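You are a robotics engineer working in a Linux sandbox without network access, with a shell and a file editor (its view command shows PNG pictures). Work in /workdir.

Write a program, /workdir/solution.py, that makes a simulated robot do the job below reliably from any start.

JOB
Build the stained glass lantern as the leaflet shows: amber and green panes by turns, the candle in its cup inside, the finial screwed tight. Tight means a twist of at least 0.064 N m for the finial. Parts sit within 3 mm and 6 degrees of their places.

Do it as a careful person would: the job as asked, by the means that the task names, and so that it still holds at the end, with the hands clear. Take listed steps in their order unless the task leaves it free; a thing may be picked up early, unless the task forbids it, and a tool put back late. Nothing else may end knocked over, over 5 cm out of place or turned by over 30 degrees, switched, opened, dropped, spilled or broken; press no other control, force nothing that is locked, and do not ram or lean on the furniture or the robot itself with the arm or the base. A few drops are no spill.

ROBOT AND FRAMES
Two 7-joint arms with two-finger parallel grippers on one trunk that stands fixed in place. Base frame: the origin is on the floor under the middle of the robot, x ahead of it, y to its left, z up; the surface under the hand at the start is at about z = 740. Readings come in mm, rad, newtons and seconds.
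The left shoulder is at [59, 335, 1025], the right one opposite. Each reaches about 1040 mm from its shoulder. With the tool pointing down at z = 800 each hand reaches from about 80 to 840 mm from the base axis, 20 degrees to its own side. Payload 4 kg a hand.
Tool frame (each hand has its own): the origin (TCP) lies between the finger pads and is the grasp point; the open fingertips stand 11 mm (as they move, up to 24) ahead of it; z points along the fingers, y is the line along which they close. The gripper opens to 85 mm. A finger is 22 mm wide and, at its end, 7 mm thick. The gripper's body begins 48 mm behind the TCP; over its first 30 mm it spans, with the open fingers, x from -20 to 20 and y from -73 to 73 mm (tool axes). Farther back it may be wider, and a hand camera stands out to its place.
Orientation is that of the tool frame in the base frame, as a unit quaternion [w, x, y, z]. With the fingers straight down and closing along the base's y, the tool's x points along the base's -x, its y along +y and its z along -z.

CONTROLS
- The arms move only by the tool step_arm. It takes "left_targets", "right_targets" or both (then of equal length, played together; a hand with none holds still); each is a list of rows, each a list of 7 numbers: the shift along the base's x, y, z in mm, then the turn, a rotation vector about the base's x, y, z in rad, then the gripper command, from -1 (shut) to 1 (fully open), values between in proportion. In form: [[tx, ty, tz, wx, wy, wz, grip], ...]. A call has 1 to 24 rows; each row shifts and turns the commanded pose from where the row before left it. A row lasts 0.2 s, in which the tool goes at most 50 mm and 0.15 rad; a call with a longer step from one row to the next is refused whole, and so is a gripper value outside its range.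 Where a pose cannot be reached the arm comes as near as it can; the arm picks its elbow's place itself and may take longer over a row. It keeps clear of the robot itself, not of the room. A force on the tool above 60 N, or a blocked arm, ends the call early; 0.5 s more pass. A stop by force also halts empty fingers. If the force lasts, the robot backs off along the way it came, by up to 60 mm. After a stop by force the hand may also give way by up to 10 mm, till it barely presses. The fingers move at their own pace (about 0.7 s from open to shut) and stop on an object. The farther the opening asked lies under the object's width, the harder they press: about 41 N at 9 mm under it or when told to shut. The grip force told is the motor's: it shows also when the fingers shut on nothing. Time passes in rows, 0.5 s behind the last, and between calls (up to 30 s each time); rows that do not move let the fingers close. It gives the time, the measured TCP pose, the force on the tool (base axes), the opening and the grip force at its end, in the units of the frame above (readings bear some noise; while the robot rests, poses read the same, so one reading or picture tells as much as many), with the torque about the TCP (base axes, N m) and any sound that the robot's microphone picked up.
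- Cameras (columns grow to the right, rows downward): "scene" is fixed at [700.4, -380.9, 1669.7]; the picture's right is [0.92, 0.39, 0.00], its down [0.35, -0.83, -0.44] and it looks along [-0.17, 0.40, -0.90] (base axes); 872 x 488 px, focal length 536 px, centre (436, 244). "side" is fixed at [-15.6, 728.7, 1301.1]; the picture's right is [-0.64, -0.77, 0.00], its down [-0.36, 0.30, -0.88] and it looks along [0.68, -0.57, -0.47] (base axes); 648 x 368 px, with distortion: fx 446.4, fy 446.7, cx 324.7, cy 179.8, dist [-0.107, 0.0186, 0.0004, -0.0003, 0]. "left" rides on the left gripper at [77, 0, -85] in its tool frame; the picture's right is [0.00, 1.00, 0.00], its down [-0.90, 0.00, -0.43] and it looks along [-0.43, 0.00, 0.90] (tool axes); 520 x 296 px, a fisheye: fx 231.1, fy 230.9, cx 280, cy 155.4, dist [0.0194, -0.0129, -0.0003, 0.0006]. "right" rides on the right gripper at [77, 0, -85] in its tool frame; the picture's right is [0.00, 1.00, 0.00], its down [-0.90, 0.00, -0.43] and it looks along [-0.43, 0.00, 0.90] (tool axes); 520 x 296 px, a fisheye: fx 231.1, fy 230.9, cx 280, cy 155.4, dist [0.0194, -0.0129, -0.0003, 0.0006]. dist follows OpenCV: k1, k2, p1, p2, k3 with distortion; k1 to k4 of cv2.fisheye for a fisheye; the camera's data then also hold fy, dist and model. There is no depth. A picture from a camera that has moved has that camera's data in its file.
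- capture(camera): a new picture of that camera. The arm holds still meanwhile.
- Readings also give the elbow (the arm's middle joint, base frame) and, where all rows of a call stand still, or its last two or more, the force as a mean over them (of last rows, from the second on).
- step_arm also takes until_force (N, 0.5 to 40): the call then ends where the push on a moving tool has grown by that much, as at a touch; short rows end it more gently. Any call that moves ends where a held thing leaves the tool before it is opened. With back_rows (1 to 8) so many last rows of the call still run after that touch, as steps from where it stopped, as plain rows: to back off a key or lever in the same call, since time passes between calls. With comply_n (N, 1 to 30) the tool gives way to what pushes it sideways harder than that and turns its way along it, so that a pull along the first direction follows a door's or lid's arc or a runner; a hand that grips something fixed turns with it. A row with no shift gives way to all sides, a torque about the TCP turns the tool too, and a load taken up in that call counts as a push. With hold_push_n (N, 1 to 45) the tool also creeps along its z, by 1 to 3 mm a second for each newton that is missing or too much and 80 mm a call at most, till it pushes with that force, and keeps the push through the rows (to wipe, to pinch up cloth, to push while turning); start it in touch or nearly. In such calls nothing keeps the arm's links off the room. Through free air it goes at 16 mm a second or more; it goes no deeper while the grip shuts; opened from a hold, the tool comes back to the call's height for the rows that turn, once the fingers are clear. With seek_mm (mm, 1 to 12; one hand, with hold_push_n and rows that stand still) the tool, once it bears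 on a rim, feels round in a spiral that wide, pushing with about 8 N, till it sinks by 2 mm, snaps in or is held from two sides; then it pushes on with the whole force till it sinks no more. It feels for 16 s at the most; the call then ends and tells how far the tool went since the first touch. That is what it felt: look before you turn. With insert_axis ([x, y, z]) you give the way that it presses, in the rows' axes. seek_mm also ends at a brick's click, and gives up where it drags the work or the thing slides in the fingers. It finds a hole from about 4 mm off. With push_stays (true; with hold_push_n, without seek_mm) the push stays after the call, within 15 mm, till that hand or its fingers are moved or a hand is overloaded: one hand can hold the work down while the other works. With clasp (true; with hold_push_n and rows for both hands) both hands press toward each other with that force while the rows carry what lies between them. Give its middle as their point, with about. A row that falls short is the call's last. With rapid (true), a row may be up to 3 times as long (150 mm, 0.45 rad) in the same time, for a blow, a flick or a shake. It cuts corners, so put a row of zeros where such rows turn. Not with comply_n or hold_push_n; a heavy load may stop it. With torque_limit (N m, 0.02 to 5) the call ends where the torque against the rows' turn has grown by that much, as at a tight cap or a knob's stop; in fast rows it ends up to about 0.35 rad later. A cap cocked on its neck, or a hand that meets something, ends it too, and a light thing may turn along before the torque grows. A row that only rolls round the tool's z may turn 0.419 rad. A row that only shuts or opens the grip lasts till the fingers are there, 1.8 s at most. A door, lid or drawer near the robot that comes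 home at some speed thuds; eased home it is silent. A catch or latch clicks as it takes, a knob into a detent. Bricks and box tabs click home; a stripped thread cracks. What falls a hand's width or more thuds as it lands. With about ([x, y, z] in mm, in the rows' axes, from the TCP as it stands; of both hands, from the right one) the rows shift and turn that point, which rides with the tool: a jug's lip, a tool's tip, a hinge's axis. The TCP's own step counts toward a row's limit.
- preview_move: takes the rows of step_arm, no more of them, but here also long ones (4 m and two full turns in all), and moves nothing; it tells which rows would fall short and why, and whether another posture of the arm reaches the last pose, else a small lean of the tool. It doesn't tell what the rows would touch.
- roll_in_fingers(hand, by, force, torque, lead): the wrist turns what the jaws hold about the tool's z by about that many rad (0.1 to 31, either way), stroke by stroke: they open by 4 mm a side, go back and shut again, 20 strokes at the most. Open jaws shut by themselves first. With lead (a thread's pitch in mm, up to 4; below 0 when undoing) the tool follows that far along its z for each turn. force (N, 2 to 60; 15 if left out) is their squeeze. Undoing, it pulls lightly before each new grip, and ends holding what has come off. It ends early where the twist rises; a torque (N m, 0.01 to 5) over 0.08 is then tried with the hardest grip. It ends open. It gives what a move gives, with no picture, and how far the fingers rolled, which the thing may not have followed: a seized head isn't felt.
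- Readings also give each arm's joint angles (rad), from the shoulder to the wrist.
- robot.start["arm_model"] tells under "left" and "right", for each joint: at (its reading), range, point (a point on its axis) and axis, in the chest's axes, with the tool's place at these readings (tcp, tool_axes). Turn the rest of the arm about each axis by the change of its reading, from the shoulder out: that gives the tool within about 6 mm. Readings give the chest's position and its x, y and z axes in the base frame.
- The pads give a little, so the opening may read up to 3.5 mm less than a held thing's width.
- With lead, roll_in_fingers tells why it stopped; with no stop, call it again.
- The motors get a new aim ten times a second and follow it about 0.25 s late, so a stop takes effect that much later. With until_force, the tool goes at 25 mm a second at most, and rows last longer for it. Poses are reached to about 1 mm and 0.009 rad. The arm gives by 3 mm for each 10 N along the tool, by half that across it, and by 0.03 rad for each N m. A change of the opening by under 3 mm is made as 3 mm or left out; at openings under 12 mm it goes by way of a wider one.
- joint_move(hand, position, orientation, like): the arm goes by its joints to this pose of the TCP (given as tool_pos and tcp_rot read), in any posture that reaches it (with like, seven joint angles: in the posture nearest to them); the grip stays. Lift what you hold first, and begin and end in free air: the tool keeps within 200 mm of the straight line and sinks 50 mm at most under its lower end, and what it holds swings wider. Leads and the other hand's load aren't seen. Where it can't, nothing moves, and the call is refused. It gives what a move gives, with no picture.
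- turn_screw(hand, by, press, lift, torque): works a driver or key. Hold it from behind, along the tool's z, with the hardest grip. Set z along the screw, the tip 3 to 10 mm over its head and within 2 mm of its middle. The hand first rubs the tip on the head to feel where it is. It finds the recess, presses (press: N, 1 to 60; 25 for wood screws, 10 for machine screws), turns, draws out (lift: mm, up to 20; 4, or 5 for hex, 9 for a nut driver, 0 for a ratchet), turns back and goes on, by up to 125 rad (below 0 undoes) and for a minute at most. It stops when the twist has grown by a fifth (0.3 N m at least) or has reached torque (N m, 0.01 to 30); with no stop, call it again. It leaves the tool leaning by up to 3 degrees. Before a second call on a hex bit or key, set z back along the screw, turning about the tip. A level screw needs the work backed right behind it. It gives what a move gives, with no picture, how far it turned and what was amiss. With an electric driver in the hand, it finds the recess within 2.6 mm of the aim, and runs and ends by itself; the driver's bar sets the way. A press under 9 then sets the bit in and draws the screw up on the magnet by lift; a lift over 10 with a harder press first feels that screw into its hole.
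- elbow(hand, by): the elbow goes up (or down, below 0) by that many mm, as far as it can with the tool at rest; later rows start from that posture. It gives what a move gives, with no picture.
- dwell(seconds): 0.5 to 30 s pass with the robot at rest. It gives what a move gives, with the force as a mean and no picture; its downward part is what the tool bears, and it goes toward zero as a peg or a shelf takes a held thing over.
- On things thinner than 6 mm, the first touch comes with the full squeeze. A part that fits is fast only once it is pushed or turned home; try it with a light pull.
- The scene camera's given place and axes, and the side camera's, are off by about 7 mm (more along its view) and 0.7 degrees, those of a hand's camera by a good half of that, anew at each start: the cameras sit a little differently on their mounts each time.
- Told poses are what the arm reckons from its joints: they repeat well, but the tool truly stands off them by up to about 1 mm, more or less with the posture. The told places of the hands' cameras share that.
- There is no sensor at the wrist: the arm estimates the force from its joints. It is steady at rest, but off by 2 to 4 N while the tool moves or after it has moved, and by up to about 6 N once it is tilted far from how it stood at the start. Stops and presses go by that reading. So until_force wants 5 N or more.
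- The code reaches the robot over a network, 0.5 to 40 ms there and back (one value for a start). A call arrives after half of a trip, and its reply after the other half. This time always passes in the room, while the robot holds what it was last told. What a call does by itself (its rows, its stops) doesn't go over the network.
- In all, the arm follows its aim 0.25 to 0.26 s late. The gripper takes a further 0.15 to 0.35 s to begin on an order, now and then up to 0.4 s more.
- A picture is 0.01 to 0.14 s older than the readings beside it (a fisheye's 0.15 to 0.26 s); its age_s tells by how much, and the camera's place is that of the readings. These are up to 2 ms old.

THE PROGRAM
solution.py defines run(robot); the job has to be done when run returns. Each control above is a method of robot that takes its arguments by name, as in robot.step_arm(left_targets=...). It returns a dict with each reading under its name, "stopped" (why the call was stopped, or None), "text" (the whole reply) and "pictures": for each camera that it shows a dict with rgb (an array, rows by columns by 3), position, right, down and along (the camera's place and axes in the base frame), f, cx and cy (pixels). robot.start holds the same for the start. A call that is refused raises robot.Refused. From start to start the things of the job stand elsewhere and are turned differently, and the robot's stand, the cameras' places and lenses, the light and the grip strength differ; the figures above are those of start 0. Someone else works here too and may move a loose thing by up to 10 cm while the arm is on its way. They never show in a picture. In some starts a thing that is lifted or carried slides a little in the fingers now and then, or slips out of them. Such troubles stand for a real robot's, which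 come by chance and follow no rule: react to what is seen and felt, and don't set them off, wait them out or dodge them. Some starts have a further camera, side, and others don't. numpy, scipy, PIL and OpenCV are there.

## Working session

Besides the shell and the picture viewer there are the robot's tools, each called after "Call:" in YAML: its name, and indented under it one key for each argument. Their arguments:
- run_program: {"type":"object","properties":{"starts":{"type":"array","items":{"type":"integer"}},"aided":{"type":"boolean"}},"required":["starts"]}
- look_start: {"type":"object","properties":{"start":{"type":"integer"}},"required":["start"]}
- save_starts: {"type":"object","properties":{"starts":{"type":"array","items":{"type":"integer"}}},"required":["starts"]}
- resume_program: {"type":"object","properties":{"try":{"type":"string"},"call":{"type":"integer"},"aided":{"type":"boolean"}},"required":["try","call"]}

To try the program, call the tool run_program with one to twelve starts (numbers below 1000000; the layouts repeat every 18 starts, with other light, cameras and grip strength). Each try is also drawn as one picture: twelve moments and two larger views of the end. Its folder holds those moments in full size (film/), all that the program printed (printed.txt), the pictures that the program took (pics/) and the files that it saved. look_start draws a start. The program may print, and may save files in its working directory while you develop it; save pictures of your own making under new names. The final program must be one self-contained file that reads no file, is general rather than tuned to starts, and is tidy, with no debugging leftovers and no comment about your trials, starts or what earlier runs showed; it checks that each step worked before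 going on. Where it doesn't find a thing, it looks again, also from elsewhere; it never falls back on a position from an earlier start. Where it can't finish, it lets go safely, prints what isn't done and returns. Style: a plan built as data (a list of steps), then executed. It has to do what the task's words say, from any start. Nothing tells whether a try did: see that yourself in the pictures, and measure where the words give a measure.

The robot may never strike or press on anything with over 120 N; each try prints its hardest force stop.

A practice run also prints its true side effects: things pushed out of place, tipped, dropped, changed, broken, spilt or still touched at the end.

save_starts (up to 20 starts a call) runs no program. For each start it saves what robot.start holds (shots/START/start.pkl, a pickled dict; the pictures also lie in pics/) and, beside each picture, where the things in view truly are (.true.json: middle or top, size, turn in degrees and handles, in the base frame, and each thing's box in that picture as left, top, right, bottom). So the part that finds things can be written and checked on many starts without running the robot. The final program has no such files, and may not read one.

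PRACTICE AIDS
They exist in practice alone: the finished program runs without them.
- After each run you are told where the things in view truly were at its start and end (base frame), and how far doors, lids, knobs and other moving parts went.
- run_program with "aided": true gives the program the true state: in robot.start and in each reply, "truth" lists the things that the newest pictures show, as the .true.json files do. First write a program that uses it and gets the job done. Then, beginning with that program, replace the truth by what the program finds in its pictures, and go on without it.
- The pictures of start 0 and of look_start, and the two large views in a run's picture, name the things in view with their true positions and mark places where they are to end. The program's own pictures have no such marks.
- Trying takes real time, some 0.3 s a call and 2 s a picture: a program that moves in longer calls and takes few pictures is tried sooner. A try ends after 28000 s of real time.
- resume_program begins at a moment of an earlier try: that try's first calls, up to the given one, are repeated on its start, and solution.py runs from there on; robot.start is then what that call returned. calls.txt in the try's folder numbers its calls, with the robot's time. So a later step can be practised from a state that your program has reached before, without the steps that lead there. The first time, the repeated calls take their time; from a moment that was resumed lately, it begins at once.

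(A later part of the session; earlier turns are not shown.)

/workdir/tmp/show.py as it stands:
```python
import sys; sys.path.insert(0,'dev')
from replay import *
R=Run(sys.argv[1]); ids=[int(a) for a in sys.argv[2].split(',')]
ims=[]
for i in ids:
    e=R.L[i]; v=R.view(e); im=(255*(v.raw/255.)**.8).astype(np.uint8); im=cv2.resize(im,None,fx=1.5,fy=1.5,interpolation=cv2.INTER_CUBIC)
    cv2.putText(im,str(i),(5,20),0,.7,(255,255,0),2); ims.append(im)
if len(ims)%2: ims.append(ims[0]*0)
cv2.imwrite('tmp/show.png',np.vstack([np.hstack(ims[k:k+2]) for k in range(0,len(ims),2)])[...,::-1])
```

```bash
cd /workdir; n=$(grep -n "DROP askew" runs/041_start1006/notes.txt | head -1 | cut -d: -f1); sed -n "$((n+1)),$((n+4))p" runs/041_start1006/notes.txt | cut -c1-200; n=$(grep -n "no hand can" runs/041_start1006/notes.txt | head -1 | cut -d: -f1); sed -n "$((n-3)),$((n+16))p" runs/041_start1006/notes.txt | cut -c1-200; python tmp/show.py runs/041_start1006 46,47,63,104
```

```text
== recover t 328.9
[45] t=333 call=279 right views_of<find<track_down<recover w=68.0 [614.6, -126.1, 925.2]
   fit green in_slot FAIL [0.19, 0.2, 0.23, 0.37, 0.23] moved [0.0, 0.0, 0.0] err [0.9, -21.5, 1.9] tilt 61/2.3
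[46] t=339 call=284 right look_from<look_at<views_of<find w=68.0 [599.2, -211.7, 1000.3]
[60] t=442 call=365 right look_from<look_at<views_of<find w=85.2 [426.4, -54.9, 1000.3]
   fit green on_table FAIL [0.41, 0.4, 0.31, 0.24] moved [0.0, 0.0, 0.0] err [-53.3, -99.1, -36.0] tilt 0/90.0
   fit green anyhow OK [0.0, 0.84, 0.58, 0.24] moved [142.4, 42.7, 3.7] err [-1.0, -1.2, -0.2] tilt 62/62.4
SETBACK no hand can get at the green pane
== recover t 442.2
== fit_pane green 5 t 447.1
   lower short 1.2
[61] t=471 call=382 right views_of<find<draw_out<pass_on w=85.2 [463.3, -179.2, 903.9]
[62] t=475 call=386 right look_from<look_at<views_of<find w=85.2 [479.6, -218.9, 1000.3]
[63] t=479 call=389 right look_from<look_at<views_of<find w=85.2 [539.8, -95.8, 999.8]
[64] t=483 call=392 right look_from<look_at<views_of<find w=85.2 [405.6, -69.2, 999.9]
   fit green on_table FAIL [0.51, 0.44, 0.19, 0.16, 0.29, 0.43, 0.33, 0.33] moved [0.0, 0.0, 0.0] err [-56.9, -101.0, -36.0] tilt 0/90.0
   fit green anyhow OK [0.0, 0.86, 0.86, 0.8] moved [142.6, 43.8, 4.0] err [-0.3, -0.5, -0.4] tilt 62/63.1
SETBACK no hand can get at the green pane
== recover t 483.3
== fit_pane green 5 t 488.4
   lower short 1.2
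[65] t=512 call=408 right views_of<find<draw_out<pass_on w=85.2 [461.6, -179.9, 904.0]
[66] t=515 call=412 right look_from<look_at<views_of<find w=85.2 [499.2, -211.7, 1000.6]
[67] t=520 call=415 right look_from<look_at<views_of<find w=85.2 [525.7, -77.0, 1000.3]
```

View /workdir/tmp/show.png

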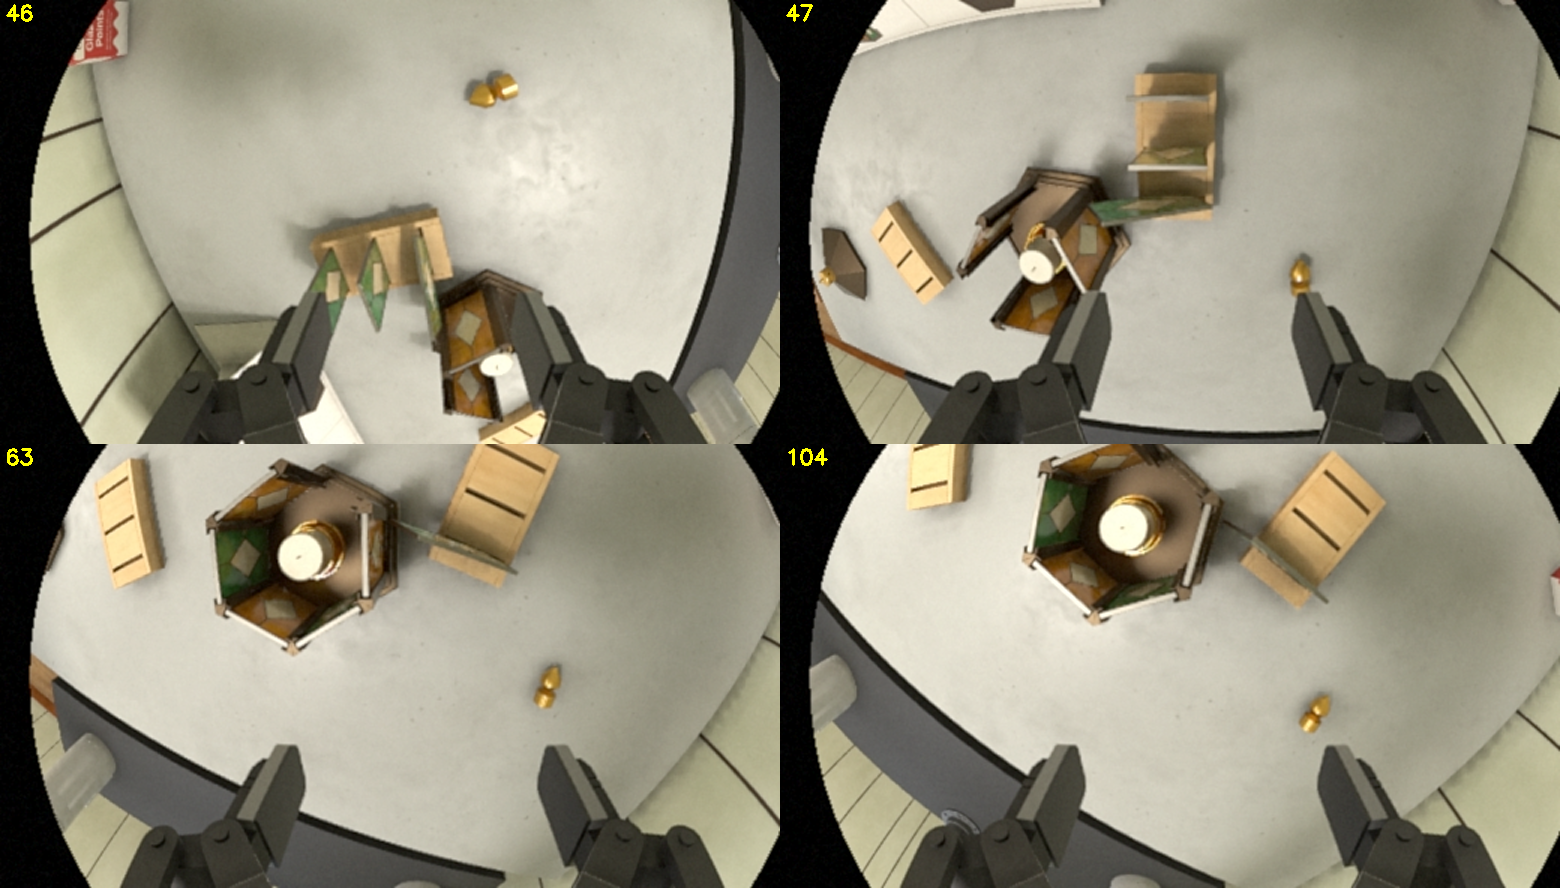

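```bash
cd /workdir; cat build.sh; wc -l src/*; cat src/10_geometry.py src/15_things.py src/20_arm.py
```

```text
#!/bin/bash
# build.sh [hook files...]: concatenates the sources into solution.py
cd /workdir && cat src/[0-9]*.py "$@" > solution.py && python -m py_compile solution.py && python -m pyflakes solution.py 2>/dev/null; wc -l solution.py
   77 src/10_geometry.py
  189 src/15_things.py
  185 src/20_arm.py
  350 src/30_vision.py
  240 src/40_bench.py
  617 src/50_job.py
 1658 total
"""Builds the stained glass lantern: cup, candle, six panes, roof and finial.

Lengths are in mm and angles in degrees unless a name says otherwise. A pose is a 4 x 4 matrix in
the base frame. Each thing has its origin in the middle of its foot, with z along its axis.
"""
import heapq
import itertools

import cv2
import numpy as np
from numpy.linalg import inv, norm
from scipy import ndimage
from scipy.spatial import ConvexHull
from scipy.spatial.transform import Rotation


class Setback(Exception):
    """A step did not work out; it may be tried again."""


# ------------------------------------------------------------------------------------- geometry

def shift(x=0.0, y=0.0, z=0.0):
    pose = np.eye(4)
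    pose[:3, 3] = x, y, z
    return pose


def twist(six):
    """The pose that shifts by six[:3] and turns by the rotation vector six[3:] (rad)."""
    pose = shift(*six[:3])
    pose[:3, :3] = cv2.Rodrigues(np.array(six[3:], float))[0]
    return pose


def turn_x(angle):
    return twist([0, 0, 0, np.radians(angle), 0, 0])


def turn_y(angle):
    return twist([0, 0, 0, 0, np.radians(angle), 0])


def turn_z(angle):
    return twist([0, 0, 0, 0, 0, np.radians(angle)])


def place(pose):
    return pose[:3, 3]


def apply(pose, points):
    return np.asarray(points, float) @ pose[:3, :3].T + pose[:3, 3]


def rotation_vector(pose):
    return Rotation.from_matrix(pose[:3, :3]).as_rotvec()


def bearing(vector):
    return np.degrees(np.arctan2(vector[1], vector[0]))


def wrap(angle, period=360.0):
    return (angle + period / 2) % period - period / 2


def at_height(pose, z):
    return shift(z=z - pose[2, 3]) @ pose


DOWN = turn_y(180)


def pointing_down(x, y, z, yaw):
    """A tool pose with the fingers down; the camera then stands out towards yaw + 180."""
    return shift(x, y, z) @ turn_z(yaw) @ DOWN


# --------------------------------------------------------------------------------------- things

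TABLE_Z = 740.0

# The colour of each material as the logarithms of brightness, red/green and blue/green, all relative
# to the table near by: their means, spreads and correlations. "dark" is the frame and the roof,
# "pale" the candle's top and the panes' diamonds, "other" the fingers and the panes' rims.
PALETTE = {
    "table": ((0.0, 0.0, 0.0), (0.08, 0.011, 0.023), (0.0, 0.1, 0.1)),
    "dark": ((-1.18, 0.19, -0.29), (0.4, 0.042, 0.093), (-0.4, 0.6, -0.7)),
    "brass": ((-0.55, 0.31, -0.87), (0.38, 0.094, 0.28), (-0.65, 0.55, -0.85)),
    "wood": ((-0.25, 0.22, -0.35), (0.29, 0.026, 0.05), (-0.3, 0.5, -0.5)),
    "amber": ((-0.66, 0.4, -0.79), (0.33, 0.07, 0.34), (-0.2, 0.3, -0.8)),
    "green": ((-0.83, -0.32, -0.45), (0.3, 0.22, 0.15), (0.1, 0.6, 0.3)),
    "pale": ((0.08, 0.06, -0.12), (0.33, 0.042, 0.087), (-0.7, 0.75, -0.85)),
    "wax": ((-0.11, 0.04, -0.11), (0.28, 0.015, 0.05), (-0.1, 0.6, -0.3)),
    "other": ((-1.1, 0.01, -0.05), (0.5, 0.029, 0.06), (0.1, 0.3, -0.2)),
}
MATERIALS = list(PALETTE)
TABLE, BRASS, OTHER = map(MATERIALS.index, ("table", "brass", "other"))


class Solid:
    """A convex body of one material."""

    def __init__(self, material, points):
        hull = ConvexHull(points)
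        self.material = MATERIALS.index(material)
        self.points = hull.points[hull.vertices]
        self.planes = np.unique(hull.equations.round(5), axis=0)
        self.middle = self.points.mean(0)
        self.size = norm(self.points - self.middle, axis=1).max()

    def distance(self, origin, rays):
        """How far each ray goes until it meets the solid; infinite where it misses."""
        result = np.full(len(rays), np.inf)
        offset = self.middle - origin
        close = offset @ offset - (rays @ offset) ** 2 < self.size ** 2
        if close.any():
            slope = rays[close] @ self.planes[:, :3].T + 1e-12
            cut = -(self.planes[:, :3] @ origin + self.planes[:, 3]) / slope
            enter, leave = np.where(slope < 0, cut, 0).max(1), np.where(slope > 0, cut, np.inf).min(1)
            result[close] = np.where(enter < leave, enter, np.inf)
        return result


def rings(corners, *profile):
    """The corners of regular polygons, each given as (radius, z)."""
    angles = np.linspace(0, 2 * np.pi, corners, endpoint=False)
    return np.array([[r * np.cos(a), r * np.sin(a), z] for r, z in profile for a in angles])


def box(xs, ys, zs):
    return np.array(list(itertools.product(xs, ys, zs)), float)


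def span(half):
    return -half, half


def frame_solids():
    wing = apply(turn_z(30), box((51, 61), (-24.4,), (14, 114.5)))
    post = np.vstack([wing, wing * [1, -1, 1], box((70.5,), (0,), (14, 114.5))])
    return [Solid("dark", rings(6, (82, 0), (83, 7), (72, 16))),
            Solid("brass", rings(24, (27, 37), (27, 40))),
            *(Solid("dark", apply(turn_z(angle), post)) for angle in range(0, 360, 60))]


def pane_solids(colour):
    glass = box(span(0.02), span(27.6), (0.9, 99.3))
    diamond = np.vstack([box(span(0.02), span(16), (50.9,)), box(span(0.02), (0,), (22.2, 79.6))])
    return [Solid("other", box(span(1.9), span(27.5), (1, 100))),
            *(Solid(colour, glass + [x, 0, 0]) for x in span(2)),
            *(Solid("pale", diamond + [x, 0, 0]) for x in span(2.1))]


def hand_solids(width):
    tip, half = fingertip(width), width / 2
    pad = np.vstack([box(span(9.7), (half - 0.5, half + 6.5), (tip - 1.2, tip - 38)),
                     box(span(5), (half + 15,), (tip - 9.5, tip - 38))])
    links = np.vstack([box(span(19), (half - 2, half + 26), (tip - 38,)),
                       box(span(20), (5, half + 40), (-55,))])
    return [Solid("other", part * [1, side, 1]) for part in (pad, links) for side in (1, -1)]


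SHAPES = {
    "frame": frame_solids(),
    "cup": [Solid("brass", rings(24, (22.4, 0), (22.2, 23.8)))],
    "candle": [Solid("wax", rings(24, (18.6, 0), (18.6, 41.5))),
               Solid("pale", rings(24, (18.62, 41.4), (18.62, 41.6))),
               Solid("other", rings(6, (0.9, 41.6), (0.9, 49)))],
    "amber": pane_solids("amber"),
    "green": pane_solids("green"),
    "rack": [Solid("wood", box(span(70), span(36), (0, 27.5)))],
    "roof": [Solid("dark", rings(6, (78.5, 0), (82.2, 10.5), (18.5, 44.5))),
             Solid("brass", rings(24, (16.1, 44), (16.1, 63))),
             Solid("brass", rings(8, (3, 63), (3, 76)))],
    "finial": [Solid("brass", rings(16, (11.8, 0), (11.8, 14))),
               Solid("brass", rings(8, (6, 14), (6, 20))),
               Solid("brass", rings(16, (6, 19), (12.3, 25.5), (11.2, 32.5), (1.5, 46)))],
}
PANES = ("amber", "green")
UPRIGHT = np.eye(4)
SLOTS = [shift(x, 0, 8) for x in (-48, 0, 48)]      # the seats of the panes in a rack
IN_SLOT = [     # how a pane may stand in its seat: leaning on a side, or askew with a corner out
    *(turn_y(lean) for lean in span(2)),
    *(shift(y=-22 * side) @ turn_x(21 * side) @ shift(y=28 * side) for side in span(1)),
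]
LYING = {       # a thing on its side, with its middle over the origin and its foot towards x
    kind: shift(z=height) @ turn_y(-90) @ shift(z=-length / 2)
    for kind, height, length in (("cup", 22.4, 24), ("candle", 18.6, 49), ("finial", 12.1, 46),
                                 ("amber", 2, 100), ("green", 2, 100))
}
ON_EDGE = shift(z=28) @ turn_x(90) @ shift(z=-50)       # a pane on its long edge
SYMMETRY = {"frame": 60, "roof": 60, "rack": 180}


def rests(kind):
    """The ways in which a thing may rest on the table."""
    return [UPRIGHT] if kind in SYMMETRY else [UPRIGHT, LYING[kind]] + [ON_EDGE] * (kind in PANES)


def rests_all_round(kind):
    """The poses in which a thing may rest on the table, around the origin."""
    if kind in SYMMETRY or kind in PANES:
        return [turn_z(angle) @ rest for rest in rests(kind) for angle in range(0, SYMMETRY.get(kind, 180), 10)]
    return [UPRIGHT] + [turn_z(angle) @ LYING[kind] for angle in range(0, 360, 15)]


def same_pane(pose):
    """The four poses in which a pane fills the same space."""
    return [pose @ end @ face for end in (UPRIGHT, shift(z=100) @ turn_x(180)) for face in (UPRIGHT, turn_z(180))]


class Thing:
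    """A thing rides on its carrier, which is another thing, an arm or None for the table."""

    def __init__(self, kind, seat=None, carrier=None, solids=None):
        self.kind, self.seat, self.carrier = kind, seat, carrier
        self.solids = solids or SHAPES[kind]
        self.corners = np.vstack([solid.points for solid in self.solids])
        self.materials = list({solid.material for solid in self.solids})
        self.doubt = 0.0        # by how much better than usual a picture must confirm it
        self.awkward = False    # whether the fingers failed to get at it where it is

    @property
    def pose(self):
        return self.seat if self.carrier is None else self.carrier.pose @ self.seat

    @pose.setter
    def pose(self, pose):
        self.seat = pose if self.carrier is None else inv(self.carrier.pose) @ pose

    def hand_over(self, carrier):
        pose, self.carrier = self.pose, carrier
        self.pose = pose

    def rides_on(self, other):
        return self.carrier is other or isinstance(self.carrier, Thing) and self.carrier.rides_on(other)

    @property
    def middle(self):
        return apply(self.pose, [0, 0, self.corners[:, 2].max() / 2])

    @property
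    def rest(self):
        """The way of resting that is nearest to how it stands, or to how it hangs under a hand that points down."""
        up = -self.seat[2, :3] if isinstance(self.carrier, Arm) else self.pose[2, :3]
        return max(rests(self.kind), key=lambda rest: rest[2, :3] @ up)

    @property
    def name(self):
        return self.kind + " pane" * (self.kind in PANES)


def cast(origin, rays, things):
    """The solid that each ray meets first (or None), its material and its distance."""
    solids = np.full(len(rays), None)
    materials, least = np.full(len(rays), TABLE), np.full(len(rays), np.inf)
    for thing in things:
        pose = thing.pose
        start, directions = (origin - place(pose)) @ pose[:3, :3], rays @ pose[:3, :3]
        for solid in thing.solids:
            distance = solid.distance(start, directions)
            nearer = distance < least
            solids[nearer], materials[nearer], least[nearer] = solid, solid.material, distance[nearer]
    return solids, materials, least


# ----------------------------------------------------------------------------------------- arms

ROW_SHIFT = 40.0        # per row in free air
ROW_TURN = 0.14         # rad per row
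MAX_ROWS = 24
TOUCH = 6.0             # N
WALL_SIDE = -430.0      # the y beyond which an arm may meet a wall
USUAL_POSTURE = [0.0, 0.5, 0.0, 1.4, 0.0, 1.3, 0.0]     # rad
PARKED = {"left": pointing_down(420, 500, TABLE_Z + 270, 90), "right": pointing_down(430, -360, TABLE_Z + 270, -90)}


def fingertip(width):
    """How far the fingertips stand ahead of the TCP at this opening."""
    return np.sqrt(57.2 ** 2 - (width / 2 - 6.1) ** 2) - 33.0


def hand_points(width):
    """Points on the outside of the hand, in the tool frame."""
    tip, half = fingertip(width), width / 2
    fingers = [box((-11, 0, 11), span(y), (z,)) for y, z in
               ((half, tip), (half + 7, tip), (half + 13, tip - 12), (half + 24, tip - 36))]
    body = [box((-20, 0, 20), np.linspace(-y, y, 7), (z,)) for y, z in ((half + 34, tip - 46), (70, -62))]
    camera = box((-60, 60, 80, 100), (-22, 0, 22), (-65, -105))
    wrist = rings(8, *((48, z) for z in range(-100, -311, -35)))
    return np.vstack([*fingers, *body, camera, wrist])


class Arm:
    """One arm with its gripper. Each move starts from the measured pose."""

    def __init__(self, robot, side):
        self.robot, self.side = robot, side
        self.sign = 1 if side == "left" else -1
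        self.other_hand = place(PARKED["right" if side == "left" else "left"])      # while this one works
        model = robot.start["arm_model"][side]
        shoulder, elbow, wrist = np.array(model["point"])[[1, 3, 5]]
        self.shoulder = shoulder @ np.array(robot.start["chest axes"]) + robot.start["chest position"]
        self.length = norm(elbow - shoulder) + norm(wrist - elbow)
        self.hand_length = norm(model["tcp"] - wrist)
        self.roll_sense = np.sign(np.dot(model["axis"][6], model["tool_axes"][2]))
        self.read(robot.start)
        self.grip = min(self.width / 42.5 - 1, 1.0)
        self.mount = np.eye(4)      # correction of the told camera pose
        self.whites = []            # the table's tint in each picture of its camera
        self.held = None            # the thing in its fingers

    def read(self, reply):
        w, x, y, z = reply[self.side + "_tcp_rot"]
        self.pose = shift(*reply[self.side + "_tool_pos"])
        self.pose[:3, :3] = Rotation.from_quat([x, y, z, w]).as_matrix()
        self.width = reply[self.side + "_grip_width"]
        self.elbow = reply[self.side + "_elbow"] - self.shoulder
        self.joints = reply[self.side + "_joint angles"]
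        return reply

    def call(self, control, **arguments):
        return self.read(getattr(self.robot, control)(hand=self.side, **arguments))

    def wrist(self, pose):
        """The wrist's middle, seen from the shoulder."""
        return apply(pose, [0, 0, -self.hand_length]) - self.shoulder

    def distance(self, points):
        """How far the points are from the shoulder, seen from above."""
        return norm(points[..., :2] - self.shoulder[:2], axis=-1)

    def leeway(self, points):
        """How far the points lie inside the area in which the hand works well."""
        return np.minimum(650 - self.distance(points), norm((points - self.other_hand)[..., :2], axis=-1) - 260)

    def within_reach(self, pose):
        """The pose, drawn level towards the shoulder as far as the arm's length demands."""
        wrist = self.wrist(pose)
        most = np.sqrt((self.length - 8) ** 2 - wrist[2] ** 2)
        return shift(*wrist[:2] * min(most / norm(wrist[:2]) - 1, 0)) @ pose

    def waypoints(self, goals, step=ROW_SHIFT, turn=ROW_TURN):
        """Poses along straight lines from here through the goals, and the last joint's offset (rad) from
        the middle of its range at each goal. The hand spins the way that keeps this offset least."""
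        poses, offsets, room = [self.pose], [], -self.roll_sense * self.joints[6]
        for start, goal in zip([self.pose, *goals], goals):
            change = goal @ inv(start)
            spin = np.arctan2(change[1, 0] - change[0, 1], change[0, 0] + change[1, 1])
            swing = np.radians(wrap(bearing(self.wrist(goal)) - bearing(self.wrist(start))))
            offset = wrap(room + spin - swing, 2 * np.pi)
            spin, room = offset - room + swing, offset
            lean = rotation_vector(inv(start) @ turn_z(-np.degrees(spin)) @ goal)
            way = place(goal) - place(start)
            count = int(max(norm(way) / step, np.hypot(spin, norm(lean)) / turn)) + 1
            for part in np.arange(1, count + 1) / count:
                poses.append(turn_z(np.degrees(spin * part)) @ start @ twist([0, 0, 0, *lean * part]))
                poses[-1][:3, 3] = place(start) + way * part
            offsets.append(abs(offset))
        return poses, offsets

    def rows(self, goals, step=ROW_SHIFT, turn=ROW_TURN):
        poses = self.waypoints(goals, step, turn)[0]
        return [np.r_[place(b) - place(a), rotation_vector(b @ inv(a)), self.grip].tolist()
                for a, b in zip(poses, poses[1:])]

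    def strain(self, *goals):
        """How far (rad) the last joint would get from the middle of its range at these poses."""
        return max(self.waypoints(goals, step=2000, turn=1.2)[1])

    def is_clear(self, pose):
        return norm((apply(pose, hand_points(85)) - self.other_hand)[:, :2], axis=1).min() > 150

    def can_pass(self, goals):
        if any(norm(self.wrist(goal)) > self.length - 4 or not self.is_clear(goal) for goal in goals):
            return False
        if self.strain(*goals) > 2.85:
            return False
        rows = self.rows(goals, step=2000, turn=1.2)
        return "every row is in reach" in self.robot.preview_move(**{self.side + "_targets": rows})["text"]

    def play(self, rows, **options):
        """Plays the rows; returns why they were stopped, or None."""
        for first in range(0, len(rows), MAX_ROWS):
            targets = {self.side + "_targets": rows[first:first + MAX_ROWS]}
            stopped = self.read(self.robot.step_arm(**targets, **options))["stopped"]
            if stopped and "left the tool" in stopped:
                raise Setback(f"something slipped out of the {self.side} hand")
            if stopped:
                return stopped
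        return None

    def move(self, *goals, step=ROW_SHIFT):
        """Moves through free air, and backs off from what it meets. Towards the wall's side it goes
        in short legs, with an eye on the elbow."""
        rows, stopped = self.rows(goals, step), None
        leg = 5 if goals[-1][1, 3] < -150 else MAX_ROWS
        while rows and not stopped:
            start = place(self.pose)
            stopped, rows = self.play(rows[:leg]), rows[leg:]
            if stopped:
                back = start - place(self.pose)
                self.play(self.rows([shift(*back * 40 / max(norm(back), 40)) @ self.pose], step=15))
            elif rows and self.shoulder[1] + self.elbow[1] < WALL_SIDE + 30:
                self.tuck_elbow()
        miss = inv(self.pose) @ goals[-1]
        if stopped or norm(place(miss)) > 12 or norm(rotation_vector(miss)) > 0.06:
            raise Setback(f"the {self.side} hand did not get to its goal ({stopped or 'out of reach'})")

    def settle(self, goal):
        """Moves, and makes up for what the joints' friction left over."""
        self.move(goal)
        for _ in range(2):
            if norm(place(goal) - place(self.pose)) > 0.6:
                self.move(goal)
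        if norm(place(goal) - place(self.pose)) > 3:
            raise Setback(f"the {self.side} hand does not settle at its goal")

    def feel(self, way, step=4.0, force=TOUCH):
        """Shifts the hand slowly by way; returns whether it was stopped by a touch."""
        count, goal = int(norm(way) / step) + 1, place(self.pose) + way
        row = [float(part / count) for part in way] + [0.0, 0.0, 0.0, self.grip]
        if self.play([row] * count, until_force=force):
            return True
        if norm(goal - place(self.pose)) > 12:
            raise Setback(f"the {self.side} hand did not get to its goal")
        return False

    def tuck_elbow(self):
        """Raises the elbow if it has strayed outwards, where there may be a wall."""
        wrist = self.wrist(self.pose)
        normal = np.cross(wrist, self.elbow)
        if self.sign * normal[2] / norm(normal) > 0.22 * norm(wrist[:2]) / norm(wrist):
            self.call("elbow", by=200)

    def is_twisted(self):
        """Whether the shoulder or the wrist stands turned over, so that a joint would soon meet its end."""
        return max(abs(self.joints[0]), abs(self.joints[4])) > 1.6

    def untwist(self):
        x, y, z, w = Rotation.from_matrix(self.pose[:3, :3]).as_quat().tolist()
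        self.call("joint_move", position=place(self.pose).tolist(), orientation=[w, x, y, z], like=USUAL_POSTURE)

    def rest(self):
        self.play([[0.0] * 6 + [self.grip]])

    def jaws(self, width):
        self.grip = float(np.clip(width / 42.5 - 1, -1, 1))
        self.rest()
```

```bash
cd /workdir; sed -n 1,420p src/50_job.py
```

```text
# ------------------------------------------------------------------------------------------ job

GRIP = {        # the width that the fingers hold, and the height of the TCP over the upright thing's foot
    "cup": (44.0, 30.0), "candle": (37.5, 45.5), "amber": (56.0, 102.0), "green": (56.0, 102.0),
    "roof": (32.0, 68.0), "finial": (24.5, 29.0), "frame": (14.5, 114.0),
}
APPROACH = 45.0         # from this far above a grip the hand feels its way
LOW_CARRY = 40.0        # the height over the table at which a flat pane is carried
MEETING = np.array([400, 30, TABLE_Z])      # the best place for a pane to change hands
POST_HEIGHT = 115.0
SCREWED_HOME = 64.0     # the height of the finial's foot on the roof
THREAD = 6.0            # by how much it is higher before it is turned
PITCH = 1.0
TIGHT = 0.15            # N m


def girth(thing):
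    return GRIP[thing.kind][0]


def opening(thing):
    return girth(thing) + (16 if thing.kind in PANES else 21)


def grips(thing, leans=(0,)):
    """The ways to take a thing from above: a cost and the tool's pose in the thing's frame."""
    width, height = GRIP[thing.kind]
    if thing.kind == "frame":
        ways = [(0, turn_z(30 + face) @ pointing_down(53.8, side, height, yaw))
                for face in range(0, 360, 60) for side in span(30) for yaw in span(90)]
    elif thing.rest is UPRIGHT and thing.kind in PANES:
        ways = [(0, pointing_down(0, 0, height, yaw)) for yaw in (0, 180)]
    elif thing.rest is UPRIGHT:
        ways = [(0, pointing_down(0, 0, height, yaw)) for yaw in range(0, 360, 15)]
    elif thing.kind in PANES:
        ways = [(cost + along / 4, turn_y(90) @ pointing_down(-50, 0, fingertip(width) - depth, yaw) @ shift(along))
                for along in (0, 20) for cost, depth in ((0, 2.5), (6, 0)) for yaw in (0, 180)]
    else:
        along, depth = 0.43 * thing.corners[:, 2].max(), min(thing.rest[2, 3] - 1.7, 14)
        ways = [(0, turn_y(90) @ pointing_down(-along, 0, fingertip(width) - depth, yaw)) for yaw in (0, 180)]
    return [(cost + abs(lean) / 2, leaning(pose, lean)) for cost, pose in ways for lean in leans
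            if is_steep(thing.pose @ leaning(pose, lean))]


def leaning(tool, angle):
    """The tool's pose, leant about the line between the pads."""
    return tool @ shift(z=12) @ turn_y(angle) @ shift(z=-12)


def is_steep(tool):
    """Whether the hand points well downwards, and its camera is not underneath."""
    return tool[2, 2] < -0.65 and tool[2, 0] > -0.55


def slant_grip(thing):
    """The grip from 45 degrees that clears the table both while the thing lies and when it stands."""
    over_axis = 10 - LYING[thing.kind][2, 3]
    tips = turn_y(90) @ pointing_down(-9.5, 0, over_axis, 180) @ turn_y(45)
    return tips @ shift(z=-fingertip(GRIP[thing.kind][0]))


def stood_up(pose):
    """Where a thing that lies in this pose comes to stand when it is tipped onto its foot."""
    return shift(*apply(pose, [0, 0, 23])[:2], TABLE_Z) @ turn_z(bearing(-pose[:3, 2]))


def pane_seat(face):
    return turn_z(30 + 60 * face) @ shift(56, 0, 14)


class Hands(Bench):
    """Takes things, carries them, and puts them down or into their seats."""

    def __init__(self, robot):
        super().__init__(robot)
        self.origin = self.goal = None      # the carrier and the seat that the held thing left, and is bound for

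    def holder(self):
        return next((arm for arm in self.arms if arm.held), None)

    def room(self, thing, tools):
        """The least gap between the open hand in these poses and the other things."""
        points = np.vstack([apply(tool, hand_points(opening(thing))) for tool in tools])
        return gap(points, [other for other in self.things if other is not thing]).min()

    def choose_grip(self, thing, arms, ways):
        """The arm and the grip that are in reach and leave the hand the most room."""
        options = []
        for (rank, arm), (cost, grip) in itertools.product(enumerate(arms), ways):
            tool = thing.pose @ grip
            halfway = shift(*(place(self.over(arm, tool)) - place(tool)) * [0.4, 0.4, 0.5]) @ tool
            room = self.room(thing, [tool, halfway])
            _, rightmost, lowest = apply(tool, hand_points(girth(thing))).min(0)
            cost += 6 * rank - min(room, 20) + 3 * tool[0, 0] + arm.strain(tool) + max(WALL_SIDE - rightmost, 0) / 4
            if room > 1 and lowest > TABLE_Z - 1.5:
                options.append((cost, len(options), arm, grip))
        for _, _, arm, grip in sorted(options):
            tool = thing.pose @ grip
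            self.make_way(arm)
            if arm.can_pass([self.over(arm, tool), shift(z=APPROACH) @ tool, tool]):
                return arm, grip
        thing.awkward = True
        raise Setback(f"no hand can get at the {thing.name}")

    def grasp(self, thing, arms, ways):
        """Shuts a hand on the thing, which is looked at afresh on the way. Returns that arm."""
        arm, grip = self.choose_grip(thing, arms, ways)
        self.travel(arm, thing.pose @ grip)
        arm.jaws(opening(thing))
        self.locate(thing, self.look(arm))
        if (thing.pose @ grip)[2, 3] + APPROACH < arm.pose[2, 3] - 20:
            arm.move(shift(z=APPROACH) @ thing.pose @ grip, step=20)
            self.locate(thing, self.look(arm))
        self.pinch(arm, thing, thing.pose @ grip)
        off_centre = (inv(arm.pose) @ thing.pose @ grip)[1, 3]
        thing.pose = shift(*-off_centre * arm.pose[:3, 1]) @ thing.pose
        self.refit(thing, [self.look(arm)])
        self.origin, self.goal = (thing.carrier, thing.seat), None
        thing.hand_over(arm)
        arm.held = thing
        return arm

    def pinch(self, arm, thing, tool):
        """Lowers the open hand to this pose and shuts it on the thing."""
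        thing.awkward = True
        arm.settle(shift(z=APPROACH) @ tool)
        if arm.feel(place(tool) - place(arm.pose), force=8) and arm.pose[2, 3] > tool[2, 3] + 4:
            raise Setback(f"the fingers met something at the {thing.name}")
        arm.jaws(girth(thing) - 12)
        if abs(arm.width - girth(thing)) > 3.5:
            arm.jaws(opening(thing))
            thing.doubt += 0.1
            raise Setback(f"the fingers missed the {thing.name}")
        thing.awkward = False

    def lift(self, arm):
        arm.move(shift(z=32) @ arm.pose, step=10)
        if arm.pose[2, 2] > -0.93:
            arm.move(self.over(arm, pointing_down(*place(arm.pose), bearing(arm.pose[:3, 1]) - 90)))
        self.rise(arm)

    def take(self, thing, arms, leans=(0,)):
        arm = self.grasp(thing, arms, grips(thing, leans))
        self.lift(arm)
        return arm

    def has_lost(self, arm):
        return arm.width < girth(arm.held) - 6

    def look_at_load(self, arm):
        """Takes a picture and corrects the held thing's pose, for it may have slid."""
        view, thing = self.look(arm), arm.held
        if self.has_lost(arm):
            raise Setback(f"the {thing.name} slipped out")
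        refine(thing, [shift(z=-slide) @ thing.pose for slide in (0, 7, 14, 21)], in_hand, [view], self.things, 0.3)
        return view

    def let_go(self, arm, carrier=None, spare=12):
        """Opens the fingers and draws them back. The thing then rides on the carrier."""
        thing, arm.held = arm.held, None
        thing.hand_over(carrier)
        if carrier is None:
            thing.pose = at_rest(thing)
        arm.jaws(girth(thing) + spare)
        arm.move(arm.pose @ shift(z=-30), step=12)

    def lower(self, arm, height):
        """Lowers the hand until it touches, which should be at this height. Returns how far above it stopped."""
        if not arm.feel([0, 0, height + 3 - arm.pose[2, 3]]):
            arm.feel([0, 0, -9], step=1, force=5)
        return arm.pose[2, 3] - height

    def set_down(self, arm, pose):
        """Brings the held thing to a pose on the table."""
        thing = arm.held
        self.goal = None, pose
        self.look_at_load(arm)
        tool = pose @ inv(thing.seat)
        arm.move(shift(z=min(30, arm.pose[2, 3] - tool[2, 3])) @ tool, step=20)
        if abs(self.lower(arm, tool[2, 3])) > 15:
            raise Setback(f"something is under the {thing.name}")
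        arm.feel([0, 0, 1])
        self.let_go(arm, spare=20)

    def spots(self, thing, arms):
        """Free places on the table that the arms reach well, the roomiest first."""
        grid = box(range(370, 600, 20), range(-300, 480, 20), (TABLE_Z,))
        reached = np.all([(arm.distance(grid) > 380) & (arm.leeway(grid) > 0) for arm in arms], axis=0)
        room = gap(grid, self.besides(thing)) - norm(thing.corners[:, :2], axis=1).max()
        order = np.argsort(norm(grid - thing.middle, axis=1) / 50 - np.minimum(room, 90))
        return [grid[k] for k in order if reached[k] and room[k] > 25]

    def carry_to(self, arm, poses):
        """Puts the held thing down in the first of these poses that the hand reaches with room to spare."""
        thing = arm.held
        self.make_way(arm)
        for pose in poses:
            tool = pose @ inv(thing.seat)
            if self.room(thing, [tool]) > 8 and arm.can_pass([self.over(arm, tool), tool]):
                self.travel(arm, tool)
                return self.set_down(arm, pose)
        raise Setback(f"there is no free place for the {thing.name}")

    def put_aside(self, arm, arms):
        """Stands a hanging pane in the nearest rack, and puts anything else on the table where the arms reach it."""
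        thing = arm.held
        if thing.kind in PANES and thing.rest is UPRIGHT:
            rack = min(self.all("rack"), key=lambda rack: arm.distance(rack.middle))
            taken = [place(pane.seat) for pane in self.all(*PANES) if pane.carrier is rack]
            free = [slot for slot in SLOTS if all(norm(place(slot) - other) > 20 for other in taken)]
            return self.insert(arm, rack, [(0, slot @ turn_z(flip)) for slot in free for flip in (0, 180)])
        spots = self.spots(thing, arms)[:12]
        self.carry_to(arm, (shift(*spot) @ turn_z(yaw) @ thing.rest for spot in spots for yaw in range(0, 360, 45)))

    def insert(self, arm, base, seats, deepest=0.0):
        """Lowers the held thing into one of its seats on base and lets go. seats: a cost and a pose in the
        base's frame. The TCP stops at the height deepest, from where the thing is to slide home by itself."""
        thing = arm.held

        def tool(seat):
            pose = base.pose @ seat @ inv(thing.seat)
            return at_height(pose, max(pose[2, 3], deepest))

        self.make_way(arm)
        for _, seat in sorted(seats, key=lambda entry: entry[0] + arm.strain(tool(entry[1]))):
            hover = self.over(arm, tool(seat))
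            if arm.can_pass([hover, at_height(tool(seat), hover[2, 3] - 10), tool(seat)]):
                break
        else:
            raise Setback(f"the {arm.side} hand does not reach the {thing.name}'s seat")
        self.goal = base, seat
        if thing.kind == "roof":        # it hides the frame, which is therefore looked at from the side
            towards_shoulder = np.sign(hover[:3, 1] @ (arm.shoulder - place(hover)))
            self.travel(arm, hover @ shift(y=190 * towards_shoulder))
            self.locate(base, self.look_at_load(arm))
        self.travel(arm, tool(seat))
        for miss in ((0, 0), (0, 0), (1.3, 0), (-1.3, 0), (0, 1.3), (0, -1.3)):
            view = self.look_at_load(arm)
            if thing.kind != "roof":
                self.locate(base, view)
            aim = tool(seat) @ shift(*miss)
            above = self.over(arm, aim)[2, 3] - 10
            arm.settle(at_height(aim, above))
            if aim[2, 3] < deepest + 1:
                arm.feel([0, 0, deepest - arm.pose[2, 3]])
                short = arm.pose[2, 3] - deepest
            else:
                short = self.lower(arm, aim[2, 3])
            if short < 3.5:
                arm.feel([0, 0, 1])
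                self.let_go(arm, base, spare=8 if thing.kind in PANES else 12)
                thing.seat = seat
                return
            arm.move(at_height(arm.pose, above), step=10)
        raise Setback(f"the {thing.name} does not go into its seat")

    def confirm(self, thing):
        """Checks that a thing sits in its seat, from other sides too if need be; else finds where it is."""
        for view in self.views_of(thing.middle, 180):
            proud = self.stands_proud(thing, [view])
            if proud is not None and proud < 4:
                return
            if proud is not None and thing.kind in PANES:
                self.press_home(thing, view.arm)
        self.track_down(thing, [(thing.carrier, thing.seat)])
        raise Setback(f"the {thing.name} is not seen down in its seat")

    def press_home(self, pane, arm):
        tool = pointing_down(*apply(pane.pose, [0, 0, 100 + fingertip(0)]), bearing(arm.pose[:3, 1]) - 90)
        self.travel(arm, shift(z=APPROACH) @ tool)
        arm.jaws(0)
        arm.feel([0, 0, tool[2, 3] - arm.pose[2, 3]], force=8)
        self.rise(arm)
        arm.jaws(70)

    def recover(self):
        """Gets the hands clear after a Setback, and finds what may have slipped out of them."""
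        for arm in self.arms:
            arm.rest()
            thing = arm.held
            if thing and thing.kind == "frame":
                self.let_go(arm, spare=21)
                self.find(thing)
            elif thing and self.has_lost(arm):
                self.let_go(arm)
                self.track_down(thing, [home for home in (self.goal, self.origin) if home])
            if not (arm.held and thing.kind in PANES and thing.rest is not UPRIGHT):
                self.rise(arm)

    def put_down(self):
        arm = self.holder()
        if arm:
            self.put_aside(arm, [arm])

    def clear_hands(self):
        for arm in self.arms:
            self.park(arm)


class Job(Hands):
    """The steps of the plan. Each may be begun again after a Setback, in whatever state that left."""

    def __init__(self, robot):
        super().__init__(robot)
        self.screwed = 0.0      # rad by which the finial has been turned onto its stud

    def fetch_frame(self, arms=None, radius=605):
        """Slides the frame round the other things till it is within this radius of the arms' shoulders."""
        arms, frame = arms or self.arms, self.the("frame")
        for _ in range(4):
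            if max(arm.distance(frame.middle) for arm in arms) < radius + 10:
                return
            ahead = self.free_path(frame, arms, radius)[-1] - frame.middle[:2]
            ahead = np.append(ahead / norm(ahead), 0) @ frame.pose[:3, :3]
            ways = [(-place(grip) @ ahead / 15, grip) for _, grip in grips(frame)]
            arm = self.grasp(frame, self.by_distance(frame.middle), ways)
            for point in self.free_path(frame, arms, radius):
                if arm.feel([*(point - frame.middle[:2]), 0], step=5, force=15):
                    raise Setback("the frame is stuck")
            self.let_go(arm, spare=21)
            self.rise(arm)
            if not self.refit(frame, [self.look(arm)]):
                self.find(frame)
        raise Setback("the frame does not come along")

    def free_path(self, frame, arms, radius):
        """The points of the frame's shortest way into the radius that keeps off the other things."""
        xs, ys = np.arange(390, 800, 5.0), np.arange(-250, 300, 5.0)
        grid = box(xs, ys, (TABLE_Z,))
        arrived = np.max([arm.distance(grid) for arm in arms], axis=0) < radius
        room = gap(grid, self.besides(frame)) - 83
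        start = norm(grid - frame.middle, axis=1).argmin()
        open_nodes, parents = [(0.0, start, start)], {}
        while open_nodes:
            cost, node, parent = heapq.heappop(open_nodes)
            if node in parents:
                continue
            parents[node] = parent
            if arrived[node] and room[node] > 12:
                path = [node]
                while path[-1] != start:
                    path.append(parents[path[-1]])
                return grid[path[::4][::-1], :2]
            for dx, dy in itertools.product((-1, 0, 1), repeat=2):
                i, j = node // len(ys) + dx, node % len(ys) + dy
                if 0 <= i < len(xs) and 0 <= j < len(ys) and room[i * len(ys) + j] > min(room[start] - 1, 3):
                    squeeze = max(20 - room[i * len(ys) + j], 0) / 4
                    heapq.heappush(open_nodes, (cost + np.hypot(dx, dy) * (1 + squeeze), i * len(ys) + j, node))
        raise Setback("there is no free way for the frame")

    def can_tip(self, thing, pose):
        """Whether the left hand has the room and the reach to stand up a thing that lies in this pose."""
        arm = self.left
        lying, standing = pose @ slant_grip(thing), stood_up(pose) @ slant_grip(thing)
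        across = abs(wrap(bearing(pose[:3, 2]) - bearing(place(pose) - arm.shoulder), 180)) > 60
        above = shift(z=APPROACH + 10)
        return (across and pose[0, 3] < 620 and self.room(thing, [lying, standing]) > 12
                and arm.can_pass([self.over(arm, lying), above @ lying, lying, above @ lying,
                                  above @ standing, standing, standing @ shift(z=-50)]))

    def lay_for_tipping(self, thing):
        """Lays a thing where and how the left hand can tip it, or else where that hand can take it on."""
        arm = self.holder() or (self.left if self.left.leeway(thing.middle) > -20 else self.right)
        spots = self.spots(thing, [arm, self.left])
        poses = [shift(*spot) @ turn_z(bearing(spot - self.left.shoulder) + side) @ LYING[thing.kind]
                 for side in (90, -90) for spot in spots]
        good = (pose for pose in poses if all(self.can_tip(thing, shift(x) @ pose) for x in span(10)))
        poses = list(itertools.islice(good, 3)) + poses * (arm is self.right)
        self.carry_to(self.holder() or self.take(thing, [arm], leans=(0, -15, 15)), poses)

    def stand_up(self, thing):
        """Stands a lying thing on its foot, by taking it at a slant and leaning the hand over the other way."""
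        arm = self.holder()
        if not arm or arm.pose[2, 2] < -0.85:
            if thing.rest is UPRIGHT:
                return
            for _ in range(3):
                if not self.holder():
                    self.make_way(self.left)
                    if self.can_tip(thing, thing.pose):
                        break
                self.lay_for_tipping(thing)
            arm = self.grasp(thing, [self.left], [(0, slant_grip(thing))])
        pose = stood_up(self.origin[1])
        arm.move(at_height(arm.pose, (pose @ inv(thing.seat))[2, 3] + APPROACH + 10), step=10)
        arm.move(shift(z=APPROACH + 10) @ pose @ inv(thing.seat))
        self.set_down(arm, pose)
        self.locate(thing, self.look(arm))

    def way_out(self, pane):
        """The level shift that gives a fallen pane the most room, and tips it over if it is on its edge.
        A leaning pane is not drawn down its own slope, for the fingers would slip."""
        rim = apply(pane.pose, box((0,), (-28, 0, 28), range(0, 101, 25)))
        ways = rings(24, *((length, 0) for length in range(0, 151, 10))).reshape(-1, 24, 3)
        room = gap((ways[..., None, :] + rim).reshape(-1, 3), self.besides(pane)).reshape(-1, 24, len(rim)).min(2)
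        leeway = np.max([arm.leeway(pane.middle + ways) for arm in self.arms], axis=0)
        free = np.logical_and.accumulate((room > min(room[0, 0] - 2, 3)) & (leeway > min(leeway[0, 0] - 1, -40)))
        across = ways @ pane.pose[:3, 0]
        worth = np.minimum(np.abs(across), 50) if pane.rest is ON_EDGE else -np.maximum(across, 0)
        worth += np.minimum(room, 60) + np.minimum(leeway, 0) / 4 - norm(ways, axis=2) / 10
        return ways[free][worth[free].argmax()]

    def draw_out(self, pane):
        """Presses the shut fingers on a fallen pane and draws it into the open, where it lies flat."""
        way, others = self.way_out(pane), self.besides(pane)
        arm = self.by_distance(pane.middle + way / 2)[0]
        spots = box((2,), (28,) if pane.rest is ON_EDGE else (-14, 0, 14), range(14, 87, 18))
        tools = [pointing_down(*spot + [0, 0, fingertip(0)], yaw)
                 for spot in apply(pane.pose, spots) for yaw in range(0, 360, 45)]

        def cost(tool):
            room = min(gap(apply(shift(*way * part) @ tool, hand_points(0)), others).min() for part in (0, 0.5, 1))
            return tool[2, 3] - 2 * min(room, 10) - place(tool) @ way / 1000 + arm.strain(tool)

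        self.make_way(arm)
        for tool in sorted(tools, key=cost):
            if arm.can_pass([self.over(arm, tool), tool, shift(*way) @ tool]):
                break
```

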